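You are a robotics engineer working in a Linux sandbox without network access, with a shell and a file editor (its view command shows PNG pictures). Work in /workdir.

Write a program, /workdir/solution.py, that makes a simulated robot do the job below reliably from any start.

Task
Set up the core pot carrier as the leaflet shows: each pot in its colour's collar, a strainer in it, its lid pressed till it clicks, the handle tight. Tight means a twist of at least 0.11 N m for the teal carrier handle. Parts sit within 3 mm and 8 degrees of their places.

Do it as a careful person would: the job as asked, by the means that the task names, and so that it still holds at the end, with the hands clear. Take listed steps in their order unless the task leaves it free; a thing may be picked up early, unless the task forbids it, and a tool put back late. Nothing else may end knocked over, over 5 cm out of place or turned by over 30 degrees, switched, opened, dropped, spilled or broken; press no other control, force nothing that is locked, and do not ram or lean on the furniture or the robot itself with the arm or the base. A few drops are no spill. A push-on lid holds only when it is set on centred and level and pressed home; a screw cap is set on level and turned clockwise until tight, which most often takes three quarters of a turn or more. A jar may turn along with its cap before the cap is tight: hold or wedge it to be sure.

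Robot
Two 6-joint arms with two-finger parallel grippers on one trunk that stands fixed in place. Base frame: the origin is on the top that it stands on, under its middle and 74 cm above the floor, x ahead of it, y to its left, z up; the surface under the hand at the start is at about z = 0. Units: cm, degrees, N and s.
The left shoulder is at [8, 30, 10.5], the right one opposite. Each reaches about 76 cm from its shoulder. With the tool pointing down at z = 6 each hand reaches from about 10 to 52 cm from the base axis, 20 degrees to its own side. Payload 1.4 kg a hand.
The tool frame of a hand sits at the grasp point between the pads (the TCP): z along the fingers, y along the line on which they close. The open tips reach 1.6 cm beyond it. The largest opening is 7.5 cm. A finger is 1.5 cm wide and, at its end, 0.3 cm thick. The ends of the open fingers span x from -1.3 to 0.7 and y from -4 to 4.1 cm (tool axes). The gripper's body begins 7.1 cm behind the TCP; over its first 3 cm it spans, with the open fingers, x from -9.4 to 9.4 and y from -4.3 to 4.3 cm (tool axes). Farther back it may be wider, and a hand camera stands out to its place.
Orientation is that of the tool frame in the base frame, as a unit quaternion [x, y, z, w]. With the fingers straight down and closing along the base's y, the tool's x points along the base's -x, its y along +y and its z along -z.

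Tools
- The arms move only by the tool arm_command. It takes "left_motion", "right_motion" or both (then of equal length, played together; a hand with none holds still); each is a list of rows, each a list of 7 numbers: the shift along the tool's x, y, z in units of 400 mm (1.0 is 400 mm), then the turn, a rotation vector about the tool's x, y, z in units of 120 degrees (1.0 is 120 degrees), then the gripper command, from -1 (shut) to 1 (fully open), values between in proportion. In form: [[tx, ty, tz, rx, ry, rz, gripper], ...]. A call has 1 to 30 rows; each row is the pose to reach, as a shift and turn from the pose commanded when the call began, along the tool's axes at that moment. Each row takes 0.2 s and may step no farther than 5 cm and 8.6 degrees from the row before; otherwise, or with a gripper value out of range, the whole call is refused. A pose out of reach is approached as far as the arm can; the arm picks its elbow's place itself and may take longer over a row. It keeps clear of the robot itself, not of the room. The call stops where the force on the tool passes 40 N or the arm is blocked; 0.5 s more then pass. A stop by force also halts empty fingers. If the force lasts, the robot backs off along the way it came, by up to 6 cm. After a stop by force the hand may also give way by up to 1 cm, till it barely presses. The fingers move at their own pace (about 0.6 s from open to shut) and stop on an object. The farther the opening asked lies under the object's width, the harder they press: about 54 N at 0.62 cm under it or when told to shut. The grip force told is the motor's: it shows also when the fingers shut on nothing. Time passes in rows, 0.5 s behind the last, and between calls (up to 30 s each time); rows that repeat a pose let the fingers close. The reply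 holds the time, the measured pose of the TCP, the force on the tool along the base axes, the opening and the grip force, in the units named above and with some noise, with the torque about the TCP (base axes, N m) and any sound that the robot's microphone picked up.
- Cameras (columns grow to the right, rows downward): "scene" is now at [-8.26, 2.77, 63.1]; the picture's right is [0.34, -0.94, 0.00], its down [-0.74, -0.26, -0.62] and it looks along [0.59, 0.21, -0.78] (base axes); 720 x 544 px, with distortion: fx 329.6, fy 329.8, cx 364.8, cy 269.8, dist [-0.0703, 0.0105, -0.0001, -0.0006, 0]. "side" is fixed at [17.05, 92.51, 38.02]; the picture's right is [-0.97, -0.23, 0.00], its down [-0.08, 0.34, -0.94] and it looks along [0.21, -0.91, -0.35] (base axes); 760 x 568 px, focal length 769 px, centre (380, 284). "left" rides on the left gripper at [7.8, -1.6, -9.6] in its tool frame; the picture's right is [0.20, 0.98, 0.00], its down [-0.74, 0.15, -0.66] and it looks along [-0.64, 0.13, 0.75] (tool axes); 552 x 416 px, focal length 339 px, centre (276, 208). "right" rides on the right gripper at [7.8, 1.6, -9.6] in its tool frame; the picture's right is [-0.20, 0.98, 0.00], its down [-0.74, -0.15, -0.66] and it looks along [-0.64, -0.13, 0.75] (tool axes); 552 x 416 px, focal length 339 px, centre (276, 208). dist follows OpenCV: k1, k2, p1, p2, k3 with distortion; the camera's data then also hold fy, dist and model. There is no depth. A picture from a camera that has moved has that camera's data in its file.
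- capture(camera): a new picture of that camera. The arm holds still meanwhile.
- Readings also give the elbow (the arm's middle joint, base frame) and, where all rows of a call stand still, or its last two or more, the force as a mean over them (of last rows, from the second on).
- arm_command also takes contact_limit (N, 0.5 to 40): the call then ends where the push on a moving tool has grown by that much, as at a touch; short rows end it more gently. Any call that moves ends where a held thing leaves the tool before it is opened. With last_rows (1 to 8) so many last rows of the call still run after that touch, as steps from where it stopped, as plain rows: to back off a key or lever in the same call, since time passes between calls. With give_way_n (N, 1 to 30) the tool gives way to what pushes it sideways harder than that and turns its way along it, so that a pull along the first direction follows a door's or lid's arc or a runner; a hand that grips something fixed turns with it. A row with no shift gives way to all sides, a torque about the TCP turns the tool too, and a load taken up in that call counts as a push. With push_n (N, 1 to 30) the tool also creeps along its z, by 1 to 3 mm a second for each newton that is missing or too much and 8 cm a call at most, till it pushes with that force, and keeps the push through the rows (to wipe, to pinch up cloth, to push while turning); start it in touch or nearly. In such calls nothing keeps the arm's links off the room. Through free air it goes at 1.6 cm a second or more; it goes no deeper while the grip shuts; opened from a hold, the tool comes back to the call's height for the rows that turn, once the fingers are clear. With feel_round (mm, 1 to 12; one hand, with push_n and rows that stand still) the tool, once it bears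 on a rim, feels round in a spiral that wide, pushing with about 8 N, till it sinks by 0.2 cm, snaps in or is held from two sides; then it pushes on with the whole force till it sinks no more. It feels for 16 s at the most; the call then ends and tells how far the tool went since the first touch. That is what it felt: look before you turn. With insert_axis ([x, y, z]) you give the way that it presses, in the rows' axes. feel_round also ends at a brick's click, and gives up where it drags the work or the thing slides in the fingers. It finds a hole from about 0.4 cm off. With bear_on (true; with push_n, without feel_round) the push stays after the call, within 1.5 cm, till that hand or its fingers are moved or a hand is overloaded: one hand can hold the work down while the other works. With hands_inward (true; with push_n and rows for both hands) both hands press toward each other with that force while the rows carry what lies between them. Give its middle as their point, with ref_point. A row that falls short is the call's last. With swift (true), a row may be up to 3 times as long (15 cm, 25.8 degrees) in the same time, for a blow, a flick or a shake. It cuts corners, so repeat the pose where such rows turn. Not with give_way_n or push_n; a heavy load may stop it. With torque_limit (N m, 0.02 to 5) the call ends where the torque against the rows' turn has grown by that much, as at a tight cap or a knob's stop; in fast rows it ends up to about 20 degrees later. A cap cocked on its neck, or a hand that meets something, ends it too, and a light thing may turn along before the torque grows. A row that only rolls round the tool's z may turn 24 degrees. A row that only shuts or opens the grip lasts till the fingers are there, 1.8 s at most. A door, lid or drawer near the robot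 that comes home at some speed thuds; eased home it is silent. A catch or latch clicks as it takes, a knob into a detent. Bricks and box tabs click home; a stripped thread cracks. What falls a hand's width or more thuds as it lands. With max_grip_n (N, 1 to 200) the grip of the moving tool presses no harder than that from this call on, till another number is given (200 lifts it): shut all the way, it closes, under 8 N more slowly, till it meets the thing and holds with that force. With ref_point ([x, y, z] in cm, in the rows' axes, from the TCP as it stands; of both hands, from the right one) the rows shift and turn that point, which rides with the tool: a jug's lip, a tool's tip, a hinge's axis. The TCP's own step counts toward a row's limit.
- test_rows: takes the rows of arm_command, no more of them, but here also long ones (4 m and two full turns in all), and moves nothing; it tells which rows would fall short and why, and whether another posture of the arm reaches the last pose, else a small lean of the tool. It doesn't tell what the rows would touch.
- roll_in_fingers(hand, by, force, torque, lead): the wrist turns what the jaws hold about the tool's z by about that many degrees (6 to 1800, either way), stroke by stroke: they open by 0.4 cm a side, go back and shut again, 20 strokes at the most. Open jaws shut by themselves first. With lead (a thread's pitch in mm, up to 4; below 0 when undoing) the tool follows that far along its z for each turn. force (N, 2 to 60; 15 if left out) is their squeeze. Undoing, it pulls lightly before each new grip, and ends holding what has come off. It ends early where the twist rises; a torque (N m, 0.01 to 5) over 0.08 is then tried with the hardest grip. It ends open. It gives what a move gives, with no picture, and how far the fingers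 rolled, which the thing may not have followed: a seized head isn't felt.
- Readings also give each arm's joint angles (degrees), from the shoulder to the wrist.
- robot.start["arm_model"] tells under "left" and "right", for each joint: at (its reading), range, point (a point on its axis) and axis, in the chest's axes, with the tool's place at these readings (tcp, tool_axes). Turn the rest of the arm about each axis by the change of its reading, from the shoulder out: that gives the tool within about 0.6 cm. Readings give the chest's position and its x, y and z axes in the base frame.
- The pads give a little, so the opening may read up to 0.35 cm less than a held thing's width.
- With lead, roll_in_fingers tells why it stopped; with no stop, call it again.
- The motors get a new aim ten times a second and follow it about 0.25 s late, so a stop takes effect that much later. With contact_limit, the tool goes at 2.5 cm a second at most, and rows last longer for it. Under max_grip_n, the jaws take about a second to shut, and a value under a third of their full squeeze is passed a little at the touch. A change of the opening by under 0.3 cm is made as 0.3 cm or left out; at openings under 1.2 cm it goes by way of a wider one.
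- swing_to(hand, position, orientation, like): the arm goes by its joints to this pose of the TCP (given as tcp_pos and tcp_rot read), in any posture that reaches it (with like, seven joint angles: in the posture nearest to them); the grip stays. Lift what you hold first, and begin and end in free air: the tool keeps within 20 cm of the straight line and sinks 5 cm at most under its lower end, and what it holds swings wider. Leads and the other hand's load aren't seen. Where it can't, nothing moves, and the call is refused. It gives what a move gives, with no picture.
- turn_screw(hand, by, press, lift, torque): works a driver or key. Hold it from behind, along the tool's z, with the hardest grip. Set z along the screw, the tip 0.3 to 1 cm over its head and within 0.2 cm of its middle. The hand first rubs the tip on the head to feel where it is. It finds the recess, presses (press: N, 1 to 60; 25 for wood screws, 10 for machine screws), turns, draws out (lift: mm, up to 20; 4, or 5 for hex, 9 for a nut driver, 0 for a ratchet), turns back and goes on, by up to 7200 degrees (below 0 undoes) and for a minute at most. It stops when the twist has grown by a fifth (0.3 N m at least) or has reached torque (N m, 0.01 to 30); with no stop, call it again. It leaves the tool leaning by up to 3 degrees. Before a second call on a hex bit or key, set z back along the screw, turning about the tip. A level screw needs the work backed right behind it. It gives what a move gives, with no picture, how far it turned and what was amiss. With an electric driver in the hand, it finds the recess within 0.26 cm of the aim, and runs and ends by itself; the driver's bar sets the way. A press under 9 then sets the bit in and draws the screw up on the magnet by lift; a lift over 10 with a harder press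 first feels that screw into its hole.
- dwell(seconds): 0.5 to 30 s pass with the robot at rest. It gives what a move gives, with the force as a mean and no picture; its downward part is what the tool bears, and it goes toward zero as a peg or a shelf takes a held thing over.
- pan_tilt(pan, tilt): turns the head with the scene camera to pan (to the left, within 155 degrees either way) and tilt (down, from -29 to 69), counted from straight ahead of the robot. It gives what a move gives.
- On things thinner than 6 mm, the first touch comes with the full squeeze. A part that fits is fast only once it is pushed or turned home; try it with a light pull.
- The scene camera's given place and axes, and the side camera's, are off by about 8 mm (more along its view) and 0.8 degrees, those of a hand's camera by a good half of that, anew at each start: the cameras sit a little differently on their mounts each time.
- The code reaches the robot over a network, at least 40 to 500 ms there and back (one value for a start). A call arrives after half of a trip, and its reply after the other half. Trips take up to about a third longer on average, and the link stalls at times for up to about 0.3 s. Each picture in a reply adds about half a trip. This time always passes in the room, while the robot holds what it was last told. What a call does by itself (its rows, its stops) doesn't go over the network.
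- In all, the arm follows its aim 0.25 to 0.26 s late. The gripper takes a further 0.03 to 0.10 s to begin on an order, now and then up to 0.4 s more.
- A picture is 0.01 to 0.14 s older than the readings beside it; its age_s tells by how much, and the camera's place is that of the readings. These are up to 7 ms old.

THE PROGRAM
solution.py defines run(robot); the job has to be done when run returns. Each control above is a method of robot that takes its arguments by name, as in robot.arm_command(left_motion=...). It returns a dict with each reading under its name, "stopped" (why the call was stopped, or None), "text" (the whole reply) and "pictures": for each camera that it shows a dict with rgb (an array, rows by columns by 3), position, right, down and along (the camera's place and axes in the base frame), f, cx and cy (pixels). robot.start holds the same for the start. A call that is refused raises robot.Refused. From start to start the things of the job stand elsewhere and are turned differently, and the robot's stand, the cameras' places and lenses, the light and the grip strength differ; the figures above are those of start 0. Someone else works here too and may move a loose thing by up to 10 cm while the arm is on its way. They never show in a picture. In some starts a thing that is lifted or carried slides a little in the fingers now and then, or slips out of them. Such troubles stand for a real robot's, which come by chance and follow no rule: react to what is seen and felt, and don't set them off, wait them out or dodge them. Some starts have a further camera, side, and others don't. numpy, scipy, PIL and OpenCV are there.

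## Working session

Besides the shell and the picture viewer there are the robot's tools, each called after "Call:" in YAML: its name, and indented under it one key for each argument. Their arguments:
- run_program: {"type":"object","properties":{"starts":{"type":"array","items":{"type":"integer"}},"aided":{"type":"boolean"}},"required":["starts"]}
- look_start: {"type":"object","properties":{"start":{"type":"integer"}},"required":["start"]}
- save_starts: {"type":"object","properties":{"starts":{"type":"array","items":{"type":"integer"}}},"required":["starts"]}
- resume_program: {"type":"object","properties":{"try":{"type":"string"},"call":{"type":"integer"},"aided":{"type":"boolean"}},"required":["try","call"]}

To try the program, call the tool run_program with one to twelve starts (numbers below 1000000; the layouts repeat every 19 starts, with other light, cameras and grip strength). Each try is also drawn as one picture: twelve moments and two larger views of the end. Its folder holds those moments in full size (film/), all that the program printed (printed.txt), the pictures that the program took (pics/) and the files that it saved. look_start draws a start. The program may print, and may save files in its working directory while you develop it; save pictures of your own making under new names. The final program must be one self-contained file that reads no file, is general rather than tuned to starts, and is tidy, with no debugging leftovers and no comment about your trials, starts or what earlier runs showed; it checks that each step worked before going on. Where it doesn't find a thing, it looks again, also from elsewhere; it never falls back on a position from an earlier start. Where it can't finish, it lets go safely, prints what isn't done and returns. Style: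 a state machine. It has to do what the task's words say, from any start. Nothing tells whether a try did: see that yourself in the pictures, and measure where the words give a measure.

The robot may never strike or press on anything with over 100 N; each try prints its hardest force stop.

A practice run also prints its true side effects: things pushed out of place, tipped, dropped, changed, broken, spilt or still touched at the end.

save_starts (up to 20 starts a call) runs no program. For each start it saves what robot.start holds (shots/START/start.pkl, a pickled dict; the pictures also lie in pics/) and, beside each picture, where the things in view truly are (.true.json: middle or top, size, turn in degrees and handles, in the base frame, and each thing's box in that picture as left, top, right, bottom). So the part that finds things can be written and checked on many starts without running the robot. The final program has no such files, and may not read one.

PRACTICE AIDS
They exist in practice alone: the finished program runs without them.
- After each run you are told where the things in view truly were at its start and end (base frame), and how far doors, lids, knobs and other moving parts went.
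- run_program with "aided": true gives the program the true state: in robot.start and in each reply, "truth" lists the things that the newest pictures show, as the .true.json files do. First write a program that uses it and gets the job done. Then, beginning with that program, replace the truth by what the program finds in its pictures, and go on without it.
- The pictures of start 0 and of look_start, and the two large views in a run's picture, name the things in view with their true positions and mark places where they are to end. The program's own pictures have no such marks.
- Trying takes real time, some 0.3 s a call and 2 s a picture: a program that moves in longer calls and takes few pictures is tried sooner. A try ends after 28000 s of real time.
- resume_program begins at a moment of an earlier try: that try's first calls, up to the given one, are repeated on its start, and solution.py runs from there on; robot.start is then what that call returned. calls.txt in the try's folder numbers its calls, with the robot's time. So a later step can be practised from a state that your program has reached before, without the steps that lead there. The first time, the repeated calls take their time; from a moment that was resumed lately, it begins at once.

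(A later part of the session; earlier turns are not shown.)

```bash
cd /workdir && wc -l src/*.py dev/*.py && cat src/a_geometry.py
```

```text
   171 src/a_geometry.py
   433 src/b_vision.py
    76 src/c_belief.py
   185 src/d_arm.py
   278 src/e_bench.py
   174 src/f_plan.py
   185 src/g_job.py
    28 dev/base.py
    31 dev/exp_head.py
    19 dev/fake.py
    67 dev/geo1.py
    14 dev/lib.py
    51 dev/replay.py
    22 dev/t1.py
    30 dev/t2.py
    24 dev/t3.py
    29 dev/t4.py
    47 dev/t5.py
    20 dev/t6.py
    14 dev/t7.py
     6 dev/t8.py
    58 dev/z_debug.py
  1962 total
import cv2
import numpy as np
from scipy.linalg import block_diag
from scipy.spatial.transform import Rotation

# Lengths are in cm and angles in degrees, except where a name or comment says otherwise.
UP = np.array([0.0, 0.0, 1.0])
COLOURS = ("red", "orange", "yellow", "green", "blue", "purple")  # clockwise round the disc
HUES = dict(red=0, orange=25, yellow=49, green=137, blue=218, purple=267, teal=184)

DISC_RADIUS, DISC_TOP, COLLAR_CIRCLE = 8.11, 1.3, 5.6
COLLAR_OUTER, COLLAR_INNER, COLLAR_TOP = 2.03, 1.69, 2.2
TRAY_TOP = 0.4
SHAPES = dict(pot=(1.6, 3.0, 1.38), strainer=(1.3, 3.5, 1.08), lid=(1.9, 1.8, 0.0))  # radius, height, bore
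HANDLE = ((1.1, 0.0, 1.4), (0.65, 1.4, 6.3), (1.4, 6.3, 8.0))  # foot, stem, knob: radius, from, to
HANDLE_LENGTH = HANDLE[2][2]


def unit(v):
    v = np.asarray(v, float)
    return v / np.maximum(np.linalg.norm(v, axis=-1, keepdims=True), 1e-12)


def wrap(angle):
    return (np.asarray(angle) + 180.0) % 360.0 - 180.0


def bearing(v):
    v = np.asarray(v)
    return np.degrees(np.arctan2(v[..., 1], v[..., 0]))


def heading(angle):
    a = np.radians(angle)
    return np.stack([np.cos(a), np.sin(a), np.zeros_like(a)], -1)


def span(a, b):
    """Horizontal distance."""
    return np.linalg.norm(np.asarray(a)[..., :2] - np.asarray(b)[..., :2], axis=-1)


def at_height(p, z):
    return np.array([p[0], p[1], z], float)


def angle_between(a, b):
    return float(np.degrees(np.arccos(np.clip(unit(a) @ unit(b), -1, 1))))


def ramp(x, low, high):
    return np.clip((x - low) / (high - low), 0.0, 1.0)


def about(axis, angle):
    """Rotation matrices about the base axis 0, 1 or 2."""
    a = np.radians(angle)
    i, j = (axis + 1) % 3, (axis + 2) % 3
    m = np.zeros(np.shape(a) + (3, 3))
    m[..., axis, axis] = 1
    m[..., i, i] = m[..., j, j] = np.cos(a)
    m[..., j, i] = np.sin(a)
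    m[..., i, j] = -np.sin(a)
    return m


def turn(rotvec):
    return Rotation.from_rotvec(rotvec).as_matrix()


def rotvec(matrix):
    return Rotation.from_matrix(matrix).as_rotvec()


def turn_onto(a, b):
    """The smallest rotation that takes direction a to direction b."""
    axis = np.cross(unit(a), unit(b))
    if np.linalg.norm(axis) < 1e-9:
        axis = np.cross(a, [0.6, 0.8, 0.1])
    return turn(unit(axis) * np.radians(angle_between(a, b)))


def pointing(yaw, lean):
    """Tool axes with a level closing line: fingers down, their tips swung by lean toward yaw."""
    return about(2, yaw) @ about(1, 180.0 - np.asarray(lean, float))


class Pose:
    """Axes (as columns) and origin of a frame."""

    def __init__(self, axes, origin):
        self.R, self.p = np.array(axes, float), np.array(origin, float)

    def __matmul__(self, other):
        return Pose(self.R @ other.R, self.R @ other.p + self.p)

    def __call__(self, points):
        return np.asarray(points) @ self.R.T + self.p

    def inverse(self):
        return Pose(self.R.T, -self.R.T @ self.p)

    def shifted(self, shift):
        return Pose(self.R, self.p + shift)

    def moved(self, step):
        """Shifted by step[:3] and turned about its origin by the rotation vector step[3:] (radians)."""
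        return Pose(turn(step[3:]) @ self.R, self.p + step[:3])

    def step_from(self, other):
        return np.r_[self.p - other.p, rotvec(self.R @ other.R.T)]

    @property
    def axis(self):
        return self.R[:, 2]


def upright(point, yaw=0.0):
    return Pose(about(2, yaw), point)


class Chain:
    """An arm's links. Its angles are: bearing of the arm's plane; slopes of upper arm, forearm and
    wrist link from the vertical; side lean and roll of the tool."""

    def __init__(self, model, chest):
        point, at = np.array(model["point"]) + chest, model["at"]
        axis, tool = np.array(model["axis"]), np.array(model["tool_axes"]).T
        wrist = point[5] + axis[5] * ((point[6] - point[5]) @ axis[5])
        self.base = at_height(point[0], 0.0)
        self.shoulder = (span(point[1], point[0]), point[1][2])
        self.links = np.linalg.norm([point[3] - point[1], point[4] - point[3], wrist - point[4]], axis=1)
        self.reach = tool.T @ (np.array(model["tcp"]) + chest - wrist)
        self.crook = at[1] + at[3] - angle_between(point[4] - point[3], UP)
        limits = np.array(model["range"])
        self.limits = np.array([np.sort(limits[0] * axis[0][2]), limits[1],
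                                (self.crook + 14, limits[3][1]), limits[4], limits[5] - 90, limits[6]])

    def joints(self, angles):
        """Places of shoulder, elbow, forearm's end and wrist."""
        out = heading(angles[..., 0])
        points = [self.base + out * self.shoulder[0] + UP * self.shoulder[1]]
        for k, length in enumerate(self.links):
            slope = np.radians(angles[..., k + 1, None])
            points.append(points[-1] + length * (out * np.sin(slope) + UP * np.cos(slope)))
        return points

    def forward(self, angles):
        R = about(2, angles[..., 0]) @ about(1, angles[..., 3]) @ about(0, angles[..., 4]) @ about(2, angles[..., 5])
        return R, self.joints(angles)[3] + R @ self.reach

    def inverse(self, R, p):
        wrist = p - R @ self.reach - self.base
        swing = bearing(wrist)
        M = about(2, -swing) @ R
        slope = np.arctan2(M[..., 0, 2], M[..., 2, 2]) % (2 * np.pi)
        out = np.hypot(wrist[..., 0], wrist[..., 1]) - self.shoulder[0] - self.links[2] * np.sin(slope)
        up = wrist[..., 2] - self.shoulder[1] - self.links[2] * np.cos(slope)
        far, (l1, l2) = np.hypot(out, up), self.links[:2]
        line = np.arctan2(out, up)
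        upper = line - np.arccos(np.clip((far ** 2 + l1 ** 2 - l2 ** 2) / (2 * far * l1), -1, 1))
        fore = line + np.arccos(np.clip((far ** 2 + l2 ** 2 - l1 ** 2) / (2 * far * l2), -1, 1))
        side, roll = -np.arcsin(np.clip(M[..., 1, 2], -1, 1)), np.arctan2(M[..., 1, 0], M[..., 1, 1])
        return np.stack([swing, *np.degrees([upper, fore, slope, side, roll])], -1)

    def margin(self, angles):
        """How far the nearest joint is from its end."""
        q = angles.copy()
        q[..., 2] += self.crook - angles[..., 1]
        q[..., 3] -= self.crook + angles[..., 2]
        return np.minimum(q - self.limits[:, 0], self.limits[:, 1] - q).min(-1)
```

```bash
cd /workdir && cat src/b_vision.py
```

```text
# ---------------------------------------------------------------------------------------------- seeing

TABLE_TINT = np.array([0.195, 0.055])  # log of green over red and of green over blue
FINGER = np.array([(0.65, 0, 1.6), (-0.65, 0, 1.6), (0.65, 0.3, 1.6), (-0.65, 0.3, 1.6), (0.7, 0.8, 0), (-2.0, 0, 0),
                   (0.8, 2.2, -2.5), (-4.4, 0, -2.0), (0.9, 3.4, -4.8), (0.9, 0, -4.8), (-9.4, 0, -4.6)])


class Balance:
    """Keeps a camera's colour gains, taken from the table top whenever enough of it is in view."""

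    def __init__(self):
        self.gains = np.ones(3, np.float32)

    def __call__(self, rgb):
        pixels = cv2.GaussianBlur(rgb, (0, 0), 1.5)[::3, ::3].reshape(-1, 3) + 1
        tint = np.log(pixels[:, 1:2] / pixels[:, ::2])
        table = (abs(tint.mean(1) - 0.14) < 0.06) & (abs(tint[:, 0] - tint[:, 1] - 0.14) < 0.28) & (pixels[:, 1] > 90)
        if table.mean() > 0.04:
            middle = np.median(tint[table], 0)
            for _ in range(4):
                near = table & (np.linalg.norm(tint - middle, axis=1) < 0.05)
                middle = tint[near].mean(0) if near.any() else middle
            if near.mean() > 0.03:
                cast = middle - TABLE_TINT
                self.gains = np.float32(np.exp([cast[0], 0, cast[1]]) * 180 / np.percentile(pixels[near, 1], 80))
        return rgb * self.gains


class View:
    """A picture with the believed pose of its camera."""

    def __init__(self, picture, camera):
        self.camera, self.pose = camera, camera.pose()
        self.focal = np.array([picture["f"], picture.get("fy", picture["f"])])
        self.centre = np.array([picture["cx"], picture["cy"]]) - 0.5
        self.lens = np.array(picture.get("dist", np.zeros(5)), float)
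        rgb = camera.balance(np.asarray(picture["rgb"], np.float32))
        self.rgb = cv2.GaussianBlur(rgb, (0, 0), 0.7)
        self.hsv = cv2.split(cv2.cvtColor(cv2.GaussianBlur(rgb, (0, 0), 1.0) / 255, cv2.COLOR_RGB2HSV))
        self.clear = np.ones(rgb.shape[:2], np.float32)
        self.maps = {}

    def project(self, points):
        q = (np.asarray(points) - self.pose.p) @ self.pose.R
        xy = np.clip(q[..., :2] / np.maximum(q[..., 2:], 0.1), -50, 50)
        r2 = np.minimum(np.sum(xy * xy, -1, keepdims=True), 3)
        return xy * (1 + r2 * (self.lens[0] + r2 * self.lens[1])) * self.focal + self.centre

    def rays(self, pixels):
        xy = seen = (np.asarray(pixels, float) - self.centre) / self.focal
        for _ in range(8):
            r2 = np.sum(xy * xy, -1, keepdims=True)
            xy = seen / (1 + r2 * (self.lens[0] + r2 * self.lens[1]))
        return unit(np.concatenate([xy, np.ones_like(xy[..., :1])], -1)) @ self.pose.R.T

    def on_level(self, pixels, z):
        """Where the rays through the pixels meet the level z."""
        rays = self.rays(pixels)
        return self.pose.p + rays * (z - self.pose.p[2]) / np.minimum(rays[..., 2:], -1e-3)

    def blind(self, points, margin=3):
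        """Marks what the hull of the points covers as not to be trusted."""
        depth = (points - self.pose.p) @ self.pose.axis - 1.0
        front, back = points[depth > 0], points[depth <= 0, None]
        if len(front):
            share = depth[depth > 0] / (depth[depth > 0] - depth[depth <= 0, None])
            points = np.vstack([front, *(front + share[..., None] * (back - front))])
            hull = cv2.convexHull(np.round(self.project(points)).astype(np.int32))
            cv2.fillConvexPoly(self.clear, hull, 0)
            cv2.polylines(self.clear, [hull], True, 0, 2 * margin)

    @staticmethod
    def sample(image, pixels):
        flat = np.float32(pixels).reshape(-1, 2)
        grid = np.resize(flat, (len(flat) // 512 + 1, 512, 2))
        values = cv2.remap(image, grid, None, cv2.INTER_LINEAR, borderMode=cv2.BORDER_CONSTANT)
        return values.reshape((-1,) + image.shape[2:])[:len(flat)].reshape(np.shape(pixels)[:-1] + image.shape[2:])

    def like(self, stuff):
        """For each pixel, from 0 to 1, how much it looks like the stuff."""
        if stuff not in self.maps:
            hue, sat, val = self.hsv

            def tone(middle, inner, outer):
                return ramp(abs(wrap(hue - middle)), outer, inner)

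            if stuff in HUES:
                width = dict(red=9, orange=8, yellow=9, teal=10, blue=12).get(stuff, 18)
                found = tone(HUES[stuff], width, width + 7) * ramp(sat, 0.28, 0.42) * ramp(sat * val, 0.03, 0.06)
            elif stuff.startswith("faint "):
                found = tone(HUES[stuff[6:]], 10, 18) * ramp(sat, 0.10, 0.30) * ramp(sat * val, 0.03, 0.06)
            elif stuff == "lid":
                found = tone(205, 14, 24) * ramp(sat, 0.09, 0.15) * ramp(sat, 0.55, 0.42) * ramp(val, 0.17, 0.26)
            elif stuff == "strainer":
                found = ramp(sat, 0.16, 0.10) * ramp(val, 0.26, 0.38)
            elif stuff == "disc":
                found = ramp(sat, 0.13, 0.07) * ramp(val, 0.3, 0.45)
            elif stuff == "table":
                found = tone(158, 22, 35) * ramp(sat, 0.07, 0.12) * ramp(sat, 0.42, 0.32) * ramp(val, 0.22, 0.32)
            elif stuff == "tray":
                found = ramp(sat * val, 0.09, 0.05) * ramp(val, 0.40, 0.32)
            elif stuff == "paper":
                found = tone(45, 25, 45) * ramp(sat, 0.015, 0.04) * ramp(sat, 0.3, 0.22) * ramp(val, 0.3, 0.45)
            elif stuff == "cloth":
                found = tone(335, 14, 22) * ramp(sat, 0.14, 0.22) * ramp(sat, 0.7, 0.6)
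            else:
                found = np.maximum(self.like("table"), self.like("tray"))
            self.maps[stuff] = np.float32(found)
        return self.maps[stuff]


class Drum:
    """A cylinder along the z of its frame; with a bore it is open at the top."""

    def __init__(self, stuff, radius, low, high, bore=0.0, middle=(0, 0), through=False, weight=1.0):
        self.stuff, self.radius, self.low, self.high, self.bore = stuff, radius, low, high, bore
        self.middle, self.through, self.weight = np.array([middle[0], middle[1], 0.0]), through, weight

    def distance(self, points):
        out = span(points, self.middle) - self.radius
        up = np.maximum(points[..., 2] - self.high, self.low - points[..., 2])
        return np.hypot(np.maximum(out, 0), np.maximum(up, 0)) + np.minimum(np.maximum(out, up), 0)

    def hides(self, points, eye):
        """Which points it covers as seen from eye, all in its own frame."""
        start, way = points - self.middle, eye - points
        a = np.sum(way[:, :2] ** 2, 1) + 1e-9
        b = np.sum(start[:, :2] * way[:, :2], 1)
        square = b * b - a * (np.sum(start[:, :2] ** 2, 1) - self.radius ** 2)
        root, rise = np.sqrt(np.maximum(square, 0)), np.where(abs(way[:, 2]) < 1e-6, 1e-6, way[:, 2])
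        ends = (np.array([[self.low], [self.high]]) - start[:, 2]) / rise
        enter = np.maximum(np.maximum((-b - root) / a, ends.min(0)), 0.002)
        return (square > 0) & (enter < np.minimum(np.minimum((-b + root) / a, ends.max(0)), 1))

    def edges(self, eye):
        """Points on its visible edges, their tangents, the ways out of it, and which are creases."""
        ring = heading(np.arange(0, 360, 7.5 if self.radius < 5 else 4))
        along = np.cross(UP, ring)
        sight = eye - self.middle
        near_z, far_z = (self.high, self.low) if sight[2] > (self.low + self.high) / 2 else (self.low, self.high)
        capped = not self.low < sight[2] < self.high
        facing = (ring @ sight - self.radius) / np.linalg.norm(sight - UP * near_z)
        end = UP * np.sign(near_z - far_z)
        parts = [(ring * self.radius + UP * far_z, along, ring - end, facing > 0.04, False),
                 (ring * self.radius + UP * near_z, along, ring + end, (facing < -0.04) & capped, False),
                 (ring * self.radius + UP * near_z, along, ring - end, (facing > 0.2) & capped, True),
                 (ring * self.radius + UP * near_z, along, ring + end, (facing > 0.04) & (not capped), False)]
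        if self.bore and near_z == self.high and capped:
            parts.append((ring * self.bore + UP * self.high, along, -ring, facing > 0.25, not self.through))
            if self.through:
                parts.append((ring * self.bore + UP * self.low, along, -ring, facing < -0.3, False))
            else:
                parts.append((ring * self.bore + UP * self.high, along, -ring, facing <= 0.25, True))
        away = np.hypot(sight[0], sight[1])
        if away > 1.2 * self.radius and self.high - self.low > 1:
            levels = np.arange(self.low + 0.2, self.high - 0.1, 0.2)[:, None] * UP
            for sign in (-1, 1):
                out = np.tile(heading(bearing(sight) + sign * np.degrees(np.arccos(self.radius / away))), (len(levels), 1))
                parts.append((out * self.radius + levels, out * 0 + UP, out, np.ones(len(out), bool), False))
        points, tangents, outs = (np.vstack([part[k][part[3]] for part in parts]) for k in range(3))
        return points + self.middle, tangents, outs, np.concatenate([np.full(part[3].sum(), part[4]) for part in parts])


class Tips:
    """The outline of both fingertips at an opening, as the hand's own camera sees it."""

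    stuff, weight = "tray", 1.0
    CORNERS = np.array([(0.48, 0.63, 0), (0.54, 0.275, 1.6), (0.54, 0, 1.6), (-0.59, 0, 1.6), (-2.08, 0.02, 0),
                        (-3.5, 0.14, -1.5)])
    SIDES = ((10, (0, 1, 0)), (3, (1, 0, 1)), (5, (0, -1, 0)), (10, (0, -1, 0)), (10, (0, -1, 0)))

    def __init__(self, opening):
        self.opening = opening

    def edges(self, eye):
        rows = []
        for mirror in ((1, 1, 1), (1, -1, 1)):
            corners = (self.CORNERS + (0, self.opening / 2, 0)) * mirror
            for first, second, (count, out) in zip(corners, corners[1:], self.SIDES):
                for share in (np.arange(count) + 0.5) / count:
                    rows.append((first + share * (second - first), unit(second - first), np.multiply(out, mirror)))
        return (*np.array(rows).transpose(1, 0, 2), np.zeros(len(rows), bool))


class Fit:
    """A pose found in a picture, what the picture tells about it, and how much of the outline bore it out."""

    def __init__(self, pose, information, hits, count):
        self.pose, self.information, self.hits, self.count = pose, information, hits, count
        self.support = hits / max(count, 1)


def visible_edges(view, drums, pose, screens):
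    """The edge samples of drums at pose that neither they nor the screens (drum, pose) hide."""
    eye, rows = pose.inverse()(view.pose.p), []
    for drum in drums:
        if drum.weight:
            points, tangents, outs, crease = drum.edges(eye)
            keep = np.ones(len(points), bool)
            for other in drums:
                if other is not drum and not other.through:
                    keep &= ~other.hides(points + 0.03 * outs, eye)
            rows.append((points[keep], tangents[keep], outs[keep], crease[keep],
                         np.full(keep.sum(), drum.stuff, object), np.full(keep.sum(), drum.weight)))
    points, tangents, outs, crease, stuff, weight = (np.concatenate(column) for column in zip(*rows))
    world = pose(points)
    pixels = view.project(world)
    along = unit(view.project(world + 0.01 * tangents @ pose.R.T) - pixels)
    normals = np.stack([-along[:, 1], along[:, 0]], 1)
    normals *= np.sign(np.sum(normals * (view.project(world + 0.01 * outs @ pose.R.T) - pixels), 1))[:, None]
    keep = np.minimum(view.sample(view.clear, pixels + 3 * normals), view.sample(view.clear, pixels - 3 * normals)) > 0.99
    for drum, place in screens:
        keep &= ~drum.hides(place.inverse()(world), place.inverse()(view.pose.p))
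    return points[keep], pixels[keep], normals[keep], crease[keep], stuff[keep], weight[keep]


def search_edges(view, pixels, normals, crease, stuff, reach):
    """Looks along each normal for its edge; gives the offsets in pixels and how sure each is."""
    steps = np.arange(-reach - 3, reach + 3.01, 0.5)
    lines = pixels[:, None] + steps[:, None] * normals[:, None]
    colour, likeness = view.sample(view.rgb, lines), np.zeros(lines.shape[:2], np.float32)
    for name in set(stuff):
        likeness[stuff == name] = view.sample(view.like(name), lines[stuff == name])
    change = (colour[:, 4:-8] + colour[:, 5:-7] - colour[:, 7:-5] - colour[:, 8:-4]) / 2
    inside = np.maximum(likeness[:, 1:-11], likeness[:, 3:-9])
    outside = np.minimum(likeness[:, 11:-1], likeness[:, 12:])
    strength = np.where(crease[:, None], np.maximum(change.sum(2), 0) * 0.58, np.linalg.norm(change, axis=2))
    plain = crease | (stuff == "strainer")
    merit = strength * (0.1 + inside * np.where(plain[:, None], 1.0, 1.0 - 0.8 * outside))
    steps = steps[6:-6]
    merit *= np.exp(-0.5 * (steps / reach) ** 2) * (view.sample(view.clear, lines[:, 6:-6]) > 0.99)
    merit[:, 1:-1] *= (strength[:, 1:-1] >= strength[:, :-2]) & (strength[:, 1:-1] > strength[:, 2:])
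    best, row = merit[:, 1:-1].argmax(1) + 1, np.arange(len(pixels))
    before, peak, after = strength[row, best - 1], strength[row, best], strength[row, best + 1]
    offset = steps[best] + np.clip(0.25 * (before - after) / np.minimum(before - 2 * peak + after, -1e-6), -0.5, 0.5)
    return offset, ramp(merit[row, best], 2.0, 9.0)


def pose_slopes(view, world, pivot):
    """How the pixels of points move with a step of the frame at pivot that carries them."""
    pixels = view.project(world)
    by_shift = np.stack([(view.project(world + 1e-3 * e) - pixels) / 1e-3 for e in np.eye(3)], -1)
    return np.concatenate([by_shift, np.cross((world - pivot)[:, None], by_shift)], -1)


def spread(shift, tilt):
    """A covariance for steps of a pose."""
    return np.diag(np.r_[np.broadcast_to(shift, 3), np.radians(np.broadcast_to(tilt, 3))] ** 2)


def fit_outline(view, drums, prior, doubt, screens=(), reaches=(7, 5, 3, 2.5, 2), start=None):
    """Moves the drums from prior (doubt is its covariance) till their edges lie on the picture's."""
    pose, stiffness = start or prior, np.linalg.inv(doubt)
    for reach in reaches:
        points, pixels, normals, crease, stuff, weight = visible_edges(view, drums, pose, screens)
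        if len(points) < 12:
            return Fit(pose, np.zeros((6, 6)), 0, len(points))
        offset, sure = search_edges(view, pixels, normals, crease, stuff, reach)
        targets, width = pixels + offset[:, None] * normals, max(0.7, 0.3 * reach)
        for _ in range(4):
            world = pose(points)
            miss = np.sum((targets - view.project(world)) * normals, 1)
            slopes = np.einsum("ni,nij->nj", normals, pose_slopes(view, world, pose.p))
            weights = weight * sure / (1 + (miss / width) ** 2) ** 2 / max(1.0, width) ** 2
            information = slopes.T @ (slopes * weights[:, None])
            pull = slopes.T @ (weights * miss) - stiffness @ pose.step_from(prior)
            pose = pose.moved(np.linalg.solve(information + stiffness, pull))
    return Fit(pose, information, float(np.sum(sure * (abs(miss) < 1.2))), len(points))


def template_score(view, places, samples, stuff):
    """Mean likeness of the samples (toward the camera, across, up) round each place, and the share in view."""
    toward = heading(bearing(view.pose.p - places))
    frames = np.stack([toward, np.cross(UP, toward), toward * 0 + UP], 1)
    pixels = view.project(places[:, None] + np.asarray(samples, float) @ frames)
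    clear = view.sample(view.clear, pixels)
    return (view.sample(view.like(stuff), pixels) * clear).sum(1) / np.maximum(clear.sum(1), 1), clear.mean(1)


def arc(radius, z, first=0, last=330, step=30):
    return heading(np.arange(first, last + 1, step)) * radius + UP * z


def collar_offset(colour):
    return heading(-60.0 * COLOURS.index(colour)) * COLLAR_CIRCLE


def part_drums(kind, colour=None):
    if kind == "handle":
        return [Drum("teal", *piece) for piece in HANDLE]
    radius, height, bore = SHAPES[kind]
    return [Drum(colour or kind, radius, 0, height, bore)]


SEAT = dict(pot=DISC_TOP, strainer=DISC_TOP + 0.25, lid=DISC_TOP + 2.2, handle=DISC_TOP)  # height of a part's foot


def carrier_drums(filled):
    """The disc and its collars; filled tells for each colour the kinds that are in place."""
    drums = [Drum("disc", DISC_RADIUS, DISC_TOP - 0.01, DISC_TOP, through=True, weight=0.4)]
    return drums + [Drum(colour, COLLAR_OUTER, DISC_TOP, COLLAR_TOP, 0 if filled[colour] else COLLAR_INNER,
                         collar_offset(colour), not filled[colour]) for colour in COLOURS]


def search_disc(view, filled, around, extent):
    """Finds the ring of colours near a place. Gives its rough pose, its score and the collars' places."""
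    step, maps = 0.3, []
    grid = level_grid(around, extent + 8, step)
    for colour in COLOURS:
        stuff = "faint " + colour if np.linalg.norm(view.pose.p - at_height(around, 0)) > 40 else colour
        tinted = cv2.dilate(view.like(stuff), np.ones((25, 25), np.uint8))
        near = view.sample(tinted, view.project(grid + heading(bearing(view.pose.p - grid)) * 1.9 + UP * 2)) > 0.5
        near |= view.sample(tinted, view.project(grid + UP * 3)) > 0.5
        if filled[colour]:
            inner = np.vstack([arc(1.9, 2.2, -90, 90), arc(2.05, 1.7, -60, 60), arc(1.6, 2.7, -60, 60)])
            outer = np.vstack([arc(2.7, DISC_TOP, -90, 90), arc(1.0, SEAT["lid"] + 1.8)[:12 * ("lid" in filled[colour])]])
            if "lid" not in filled[colour]:
                inner = np.vstack([inner, arc(1.5, SEAT["pot"] + 3, -90, 90)])
                outer = np.vstack([outer, arc(2.2, SEAT["pot"] + 3, 120, 240)])
        else:
            inner = np.vstack([arc(1.88, COLLAR_TOP), arc(2.05, 1.75, -60, 60)])
            outer = np.vstack([arc(0.5, 1.75), arc(2.7, DISC_TOP, -90, 90), arc(2.7, COLLAR_TOP, 90, 270)])
        score = np.zeros(grid.shape[:2], np.float32)
        if near.any():
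            found, share = template_score(view, grid[near], inner, stuff)
            spill = template_score(view, grid[near], outer, stuff)[0]
            score[near] = np.maximum(found - 1.5 * spill, 0) * ramp(share, 0.15, 0.7)
        maps.append(cv2.GaussianBlur(score, (0, 0), 0.7))
    wide = [cv2.GaussianBlur(cv2.dilate(m, np.ones((3, 3), np.uint8)), (0, 0), 1.0) for m in maps]
    pad, best = int(7 / step), (-1, None)
    for yaw in np.arange(0.0, 360, 3):
        shifts = [np.round((about(2, yaw) @ collar_offset(c))[:2] / step).astype(int) + pad for c in COLOURS]
        size = len(grid) - 2 * pad
        total = sum(m[i:i + size, j:j + size] for m, (i, j) in zip(wide, shifts))
        i, j = np.unravel_index(total.argmax(), total.shape)
        if total[i, j] > best[0]:
            best = (float(total[i, j]), upright(grid[i + pad, j + pad], yaw))
    collars = {}
    for colour, score in zip(COLOURS, maps):
        score = score * (span(grid, best[1](collar_offset(colour))) < 1.3)
        if score.max() > 0.3:
            top = score > 0.85 * score.max()
            collars[colour] = np.average(grid[top], 0, score[top])
    return best[1], best[0], collars


def pose_from_collars(view, collars, prior, doubt, start):
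    """The disc's pose that puts its collars where they were seen."""
    pose, stiffness = start, np.linalg.inv(doubt)
    points = np.array([collar_offset(c) for c in collars]) + 2 * UP
    targets = view.project(np.array(list(collars.values())) + 2 * UP)
    for _ in range(6):
        miss = targets - view.project(pose(points))
        slopes = pose_slopes(view, pose(points), pose.p).reshape(-1, 6)
        weights = np.repeat(1 / (9 + np.sum(miss ** 2, 1) / 4), 2)
        pull = slopes.T @ (weights * miss.ravel()) - stiffness @ pose.step_from(prior)
        pose = pose.moved(np.linalg.solve(slopes.T @ (slopes * weights[:, None]) + stiffness, pull))
    return pose


def level_grid(around, extent, step):
    ticks = np.arange(-extent, extent + step / 2, step)
    return np.stack(np.meshgrid(ticks + around[0], ticks + around[1], [0.0], indexing="ij"), -1)[:, :, 0]


def search_standing(view, kind, stuff, places):
    """The places where an upright part seems to stand, the likeliest first."""
    radius, height, _ = SHAPES[kind]
    places = places[view.sample(view.like(stuff), view.project(places + UP * 0.7 * height)) > 0.3]
    if not len(places):
        return []
    inner = np.vstack([arc(radius - 0.2, height, 0, 320, 40), arc(radius, 0.5, -60, 60), arc(radius, height - 0.4, -60, 60),
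                       arc(radius / 2, height, 0, 270, 90)])
    outer = np.vstack([arc(radius + 0.6, 0.0, -90, 90), arc(radius + 0.6, height, 90, 270),
                       arc(radius + 0.5, height / 2, 90, 270, 180)])
    found, share = template_score(view, places, inner, stuff)
    score = (found - 1.2 * template_score(view, places, outer, stuff)[0]) * ramp(share, 0.3, 0.7)
    peaks = []
    while score.max() > 0.3 and len(peaks) < 12:
        near = span(places, places[score.argmax()]) < 1.6 * radius
        top = near & (score > 0.9 * score.max())
        peaks.append(np.average(places[top], 0, score[top]))
        score[near] = 0
    return peaks


def patches(mask, least):
    """The pixels (column, row) of each connected patch, the largest first."""
    _, labels, stats, _ = cv2.connectedComponentsWithStats(np.uint8(mask))
    order = 1 + np.argsort(-stats[1:, cv2.CC_STAT_AREA])
    return [np.argwhere(labels == k)[:, ::-1] for k in order if stats[k, cv2.CC_STAT_AREA] >= least]


def table_outline(view):
    """Points round the part of the table top that is in view."""
    mask = cv2.morphologyEx(np.uint8(view.like("table") > 0.8), cv2.MORPH_OPEN, np.ones((9, 9), np.uint8))
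    found = patches(mask, 2500)
    return np.float32(view.on_level(np.vstack(found)[::7], 0.0)[:, :2]) if found else np.zeros((0, 2), np.float32)


LEAFLET_WIDTH, LEAFLET_HEIGHT, LEAFLET_LEAN = 41.5, 30.0, 28.0


def search_leaflet(view):
    """The frame of the leaflet's face, at the middle of its foot with x into it, or None."""
    def face(across, up):
        return np.array([(0, a * LEAFLET_WIDTH / 2, u) for a in across for u in up]) @ about(1, LEAFLET_LEAN).T

    row = np.linspace(-0.95, 0.95, 12)
    paper = cv2.dilate(view.like("paper"), np.ones((5, 5), np.uint8))
    groups = ((face(row, (4, 11, 18, 25, 28.5)), paper, 1.5), (face((-1.12, 1.12), (4, 11, 18, 25)), paper, -0.7),
              (face(row, (0.6, 1.5)), view.like("table"), -1.0), (face(row, (0,)) - (0.6, 0, 0), view.like("table"), 0.6),
              (face((-1.06, 1.06), (0.5, 2)), view.like("table"), 0.3), (face((-0.97, 0.97), (0.8, 2)), view.like("table"), -0.3))
    seeds = np.argwhere(cv2.blur(paper, (61, 61)) > 0.45)[::50, ::-1]
    if not len(seeds):
        return None
    seeds = view.on_level(seeds, LEAFLET_HEIGHT * 0.45)
    seeds = seeds[span(seeds, np.zeros(3)) < 95]
    if not len(seeds):
        return None
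    place = np.median(seeds, 0)
    yaw = bearing(place)
    for extent, step, turns in ((18, 1.5, np.arange(-60, 61, 5)), (2, 0.33, np.arange(-5, 5.1, 1))):
        places, scores = level_grid(place, extent, step).reshape(-1, 3), []
        for change in turns:
            scores.append(0)
            for points, image, weight in groups:
                pixels = view.project(places[:, None] + points @ about(2, yaw + change).T)
                clear = view.sample(view.clear, pixels)
                scores[-1] += weight * (view.sample(image, pixels) * clear).sum(1) / (clear.sum(1) + 1)
        k, m = np.unravel_index(np.argmax(scores), np.shape(scores))
        place, yaw = places[m], yaw + turns[k]
    return Pose(about(2, yaw) @ about(1, LEAFLET_LEAN), place) if np.max(scores) > 1.0 else None
```

```bash
cd /workdir && cat src/c_belief.py src/d_arm.py
```

```text
# ---------------------------------------------------------------------------------------------- believing

def skew(v):
    return np.cross(np.eye(3), v)


class Frame:
    """Something with an uncertain pose in the frame of its parent, or of the base if it has none."""

    def __init__(self, belief, parent, local, doubt):
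        self.parent, self.local = parent, local
        belief.enrol(self, doubt)

    def pose(self):
        return self.parent.pose() @ self.local if self.parent else self.local

    def slopes(self, pivot):
        """How a frame at pivot that it carries moves with its errors."""
        R = self.parent.pose().R if self.parent else np.eye(3)
        return np.block([[R, -skew(pivot - self.pose().p) @ R], [np.zeros((3, 3)), R]])

    def nudge(self, step):
        self.local = self.local.moved(step)


class Belief:
    """One Kalman filter over the errors of the arms, the cameras and the things."""

    def __init__(self):
        self.members, self.P = [], np.zeros((0, 0))

    def enrol(self, member, doubt):
        member.slot = np.arange(len(self.P), len(self.P) + len(doubt))
        self.members.append(member)
        self.P = block_diag(self.P, doubt)

    def loosen(self, slot, doubt, kept=1.0):
        """Scales the errors in slot by kept and adds fresh doubt to them."""
        kept = np.broadcast_to(kept, len(slot))
        self.P[slot] *= kept[:, None]
        self.P[:, slot] *= kept
        self.P[np.ix_(slot, slot)] += doubt

    def slopes(self, frame, other):
        """How the frame moves against the other with each error."""
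        pivot, J = frame.pose().p, np.zeros((6, len(self.P)))
        for link, sign in ((frame, 1), (other, -1)):
            while link:
                J[:, link.slot] += sign * link.slopes(pivot)
                link = link.parent
        return J

    def doubt(self, frame, other):
        J = self.slopes(frame, other)
        return J @ self.P @ J.T

    def attach(self, frame, parent):
        """Lets the frame ride with another parent from now on."""
        into = parent.pose().inverse() if parent else upright(np.zeros(3))
        J = block_diag(into.R, into.R) @ self.slopes(frame, parent)
        rows = J @ self.P
        self.P[frame.slot], self.P[:, frame.slot] = rows, rows.T
        self.P[np.ix_(frame.slot, frame.slot)] = rows @ J.T
        frame.parent, frame.local = parent, into @ frame.pose()

    def absorb(self, frame, camera, fit, noise):
        """Takes in a fit that was made with the frame's pose as its prior, and with doubt plus noise."""
        J = self.slopes(frame, camera)
        cross = self.P @ J.T
        doubt = J @ cross + noise
        pull = (fit.information + np.linalg.inv(doubt)) @ fit.pose.step_from(frame.pose())
        gain = cross @ np.linalg.inv(np.eye(6) + fit.information @ doubt)
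        self.P -= gain @ fit.information @ cross.T
        self.P = (self.P + self.P.T) / 2
        for member in self.members:
            member.nudge(gain[member.slot] @ pull)
# ---------------------------------------------------------------------------------------------- moving

WIDE = 7.5
FINGER_POINTS = np.array([  # x, y from the inner face, z and a radius
    (0.55, 0.28, 1.6, 0), (-0.55, 0.28, 1.6, 0), (0.55, 0, 1.6, 0), (-0.55, 0, 1.6, 0), (0.55, 0.45, 0.8, 0),
    (-1.3, 0.3, 0.8, 0), (0.55, 0.65, 0, 0), (-0.7, 0.65, 0, 0), (-2.1, 0.3, 0, 0.1), (0.5, 0.8, -1.5, 0.4),
    (-1.4, 0.8, -1.5, 0.4), (-3.5, 0.2, -1.5, 0.4), (0.4, 1.5, -3.5, 0.8), (-3, 1.2, -3.5, 0.8), (-6.3, 0.2, -3.5, 0.7),
    (0.3, 2.2, -5, 1.0), (-4, 1.8, -5, 1.0), (-9.1, 0.2, -4.9, 1.0)])
BODY_POINTS = np.array([(x, y, -8, 1.8) for x in (-8.4, -4.4, -0.4) for y in (-3.2, 0, 3.2)]
                       + [(-4.4, 0, z, 3.8) for z in (-11, -14, -17)] + [(2.5, 0, -11.6, 1.8)])


class Stopped(Exception):
    """A move ended before its last row."""


class Arm:
    """An arm, whose hand truly lies off its readings by joint offsets, play and sag under its own weight."""

    parent = None
    PLAY = np.array([0.14, 0.04, 0.04, 0.07, 0.07, 0.07])

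    def __init__(self, link, side, belief):
        start = link.robot.start
        self.link, self.side, self.belief = link, side, belief
        self.chain = Chain(start["arm_model"][side], np.array(start["chest position"]))
        self.sign = 1 if side == "left" else -1
        self.errors = np.r_[np.zeros(12), 0.1, 0.1, 0.9, 2.2]
        belief.enrol(self, np.diag(np.r_[np.full(6, 2.0), self.PLAY, 0.25, 0.3, 0.8, 0.6] ** 2))
        self.angles = self.held = self.park = None
        self.grip, self.fingers_seen = 1.0, 0
        self.note(start)
        self.mount = self.read.inverse() @ camera_pose(start["pictures"][side])
        self.camera = Camera(belief, side, self, self.mount, spread(0.35, 0.35))

    def note(self, reply):
        self.opening, self.force = reply[self.side + "_gripper_width"], np.array(reply[self.side + "_ft_force"])
        self.note_pose(Pose(Rotation.from_quat(reply[self.side + "_tcp_rot"]).as_matrix(), reply[self.side + "_tcp_pos"]))

    def note_pose(self, read):
        angles = self.chain.inverse(read.R, read.p)
        if self.angles is not None:
            change = angles - self.angles
            change[2:4] -= change[1:3].copy()
            kept = np.exp(-np.maximum(abs(change) - 0.05, 0) / 0.8)
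            self.errors[6:12] *= kept
            self.belief.loosen(self.slot[6:12], np.diag(self.PLAY ** 2 * (1 - kept ** 2)), kept)
            self.belief.loosen(self.slot[:6], np.diag(1e-5 * np.minimum(abs(change), 30)))
        self.read, self.angles = read, angles
        self.nudge(0.0)

    def torques(self, angles):
        """What the weights of the links put on shoulder, elbow and the wrist's two bending joints (N m)."""
        shoulder, elbow, fore, wrist = self.chain.joints(angles)
        R, p = self.chain.forward(angles)
        masses = ((0.8, (shoulder + elbow) / 2), (0.6, elbow), (0.6, (elbow + fore) / 2), (0.4, fore), (0.7, wrist),
                  (0.65, p + R @ (-4.4, 0, -9)))
        across, sideways = self.axes(angles)
        pivots = ((shoulder, across, 0), (elbow, across, 2), (fore, across, 4), (wrist, sideways, 5))
        return 0.098 * np.stack([sum(mass * np.sum(np.cross(pivot - at, UP) * axis, -1) for mass, at in masses[first:])
                                 for pivot, axis, first in pivots], -1)

    @staticmethod
    def axes(angles):
        return heading(angles[..., 0] + 90), (about(2, angles[..., 0]) @ about(1, angles[..., 3]))[..., 0]

    def correction(self, angles):
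        change = np.zeros_like(angles) + self.errors[:6] + self.errors[6:12]
        change[..., 1:5] += self.errors[12:] * self.torques(angles)
        change[..., 1:4] = np.cumsum(change[..., 1:4], -1)
        return change

    def readings_for(self, angles):
        return angles - self.correction(angles - self.correction(angles))

    def nudge(self, step):
        self.errors += step
        self.true = self.angles + self.correction(self.angles)
        self.hand = Pose(*self.chain.forward(self.true))

    def pose(self):
        return self.hand

    def slopes(self, pivot):
        shoulder, elbow, fore, wrist = self.chain.joints(self.true)
        across, sideways = self.axes(self.true)
        axes = np.array([UP, across, across, across, sideways, self.hand.axis]) * np.pi / 180
        twists = np.c_[np.cross(axes, pivot - np.array([self.chain.base, shoulder, elbow, fore, wrist, wrist])), axes].T
        return np.c_[twists, twists, twists[:, 1:5] * self.torques(self.angles)]

    def margin(self, angles):
        return self.chain.margin(self.readings_for(angles))

    def balls(self, angles, opening):
        """Middles and radii of balls that cover the hand and then, in the last four, the end of the forearm."""
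        finger = FINGER_POINTS + (0, opening / 2, 0, 0)
        points = np.vstack([finger, finger * (1, -1, 1, 1), BODY_POINTS, (7.9, -1.6 * self.sign, -11.2, 2.6)])
        R, p = self.chain.forward(angles)
        _, elbow, fore, wrist = self.chain.joints(angles)
        links = np.stack([wrist - 5.5 * self.axes(angles)[1], fore, (2 * fore + elbow) / 3, (fore + 2 * elbow) / 3], -2)
        hand = points[:, :3] @ np.swapaxes(R, -1, -2) + p[..., None, :]
        return np.concatenate([hand, links], -2), np.r_[points[:, 3], 3.6, 4.8, 4, 4]

    def hulls(self, own):
        """Sets of points whose hulls cover the arm in a picture; its own camera needs the fingers exactly."""
        shapes = [self.hand((FINGER + (0, self.opening / 2, 0)) * (1, sign, 1)) for sign in (1, -1)]
        cube = np.array(np.meshgrid(*[(-0.8, 0.8)] * 3)).reshape(3, -1).T
        shoulder, elbow, fore, wrist = self.chain.joints(self.true)
        limbs = [(self.chain.base + 3 * UP, shoulder, 5.0), (shoulder, elbow, 4.5)]
        if not own:
            limbs += [(elbow + 2 * UP, fore + 2 * UP, 5.5), (fore, wrist, 5.5), (wrist, self.hand((-4.4, 0, -8)), 6.0),
                      (self.hand((-4.4, 0, -11.5)), self.camera.pose().p, 2.0)]
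        return shapes + [np.vstack([a + size * cube, b + size * cube]) for a, b, size in limbs]

    def tucked(self, swing):
        """Joint angles with the hand high and drawn in."""
        return self.chain.inverse(pointing(swing, 20.0), self.chain.base + 28 * heading(swing) + 20 * UP)

    def line(self, target, start=None, count=12):
        """Joint angles along the straight way of the hand to a pose."""
        start = start or self.hand
        steps = np.linspace(0, 1, count)[:, None] * target.step_from(start)
        return self.chain.inverse(turn(steps[:, 3:]) @ start.R, start.p + steps[:, :3])

    def rows(self, path):
        R, p = self.chain.forward(self.readings_for(path))
        turns = np.degrees(rotvec(self.read.R.T @ R))
        return np.c_[(p - self.read.p) @ self.read.R / 40, turns / 120, np.full(len(path), self.grip)].tolist()

    def send(self, rows, **options):
        return self.link.call("arm_command", **{self.side + "_motion": rows}, **options)

    def follow(self, path, pace=3.5, opening=None, rest=0, **options):
        """Moves through the joint angles of path, by pace cm a row at most. Gives the last reply."""
        if opening is not None:
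            self.grip = float(np.clip((opening - 3.8) / 3.75, -1, 1))
        R, p = self.chain.forward(path)
        turns = np.degrees(np.linalg.norm(rotvec(np.swapaxes(R[:-1], 1, 2) @ R[1:]), axis=1))
        effort = np.r_[0, np.cumsum(np.maximum(np.linalg.norm(np.diff(p, axis=0), axis=1) / pace, turns / 6.5) + 1e-6)]
        marks = np.linspace(0, effort[-1], int(np.ceil(effort[-1])) + 1)[1:]
        points = np.stack([np.interp(marks, effort, column) for column in path.T], 1)
        pieces = np.array_split(points, int(np.ceil(len(points) / 24)))
        for piece in pieces:
            rows = self.rows(piece)
            reply = self.send(rows + rows[-1:] * (rest if piece is pieces[-1] else 0), **options)
            if reply["stopped"] or "out of reach" in reply["text"]:
                raise Stopped(reply["stopped"] or "out of reach")
        return reply

    def glide(self, target, pace=2.0, **options):
        return self.follow(self.line(target), pace, **options)

    def rise(self, height, pace=2.0, **options):
        return self.glide(self.hand.shifted(height * UP), pace, **options)

    def jaws(self, opening, rest=2, **options):
        self.grip = float(np.clip((opening - 3.8) / 3.75, -1, 1))
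        return self.send([[0.0] * 6 + [self.grip]] * rest, **options)


def camera_pose(picture):
    u, _, vt = np.linalg.svd(np.array([picture["right"], picture["down"], picture["along"]], float).T)
    return Pose(u @ vt, picture["position"])


class Camera(Frame):
    def __init__(self, belief, name, parent, local, doubt):
        super().__init__(belief, parent, local, doubt)
        self.name, self.balance = name, Balance()


class Link:
    """The robot's controls; passes each reply's readings on to the arms."""

    def __init__(self, robot, belief):
        self.robot, self.clicks = robot, 0
        self.arms = [Arm(self, side, belief) for side in ("left", "right")]

    def call(self, control, **arguments):
        reply = getattr(self.robot, control)(**arguments)
        if "left_tcp_pos" in reply:
            for arm in self.arms:
                arm.note(reply)
        self.clicks += "click" in reply.get("text", "")
        return reply
```

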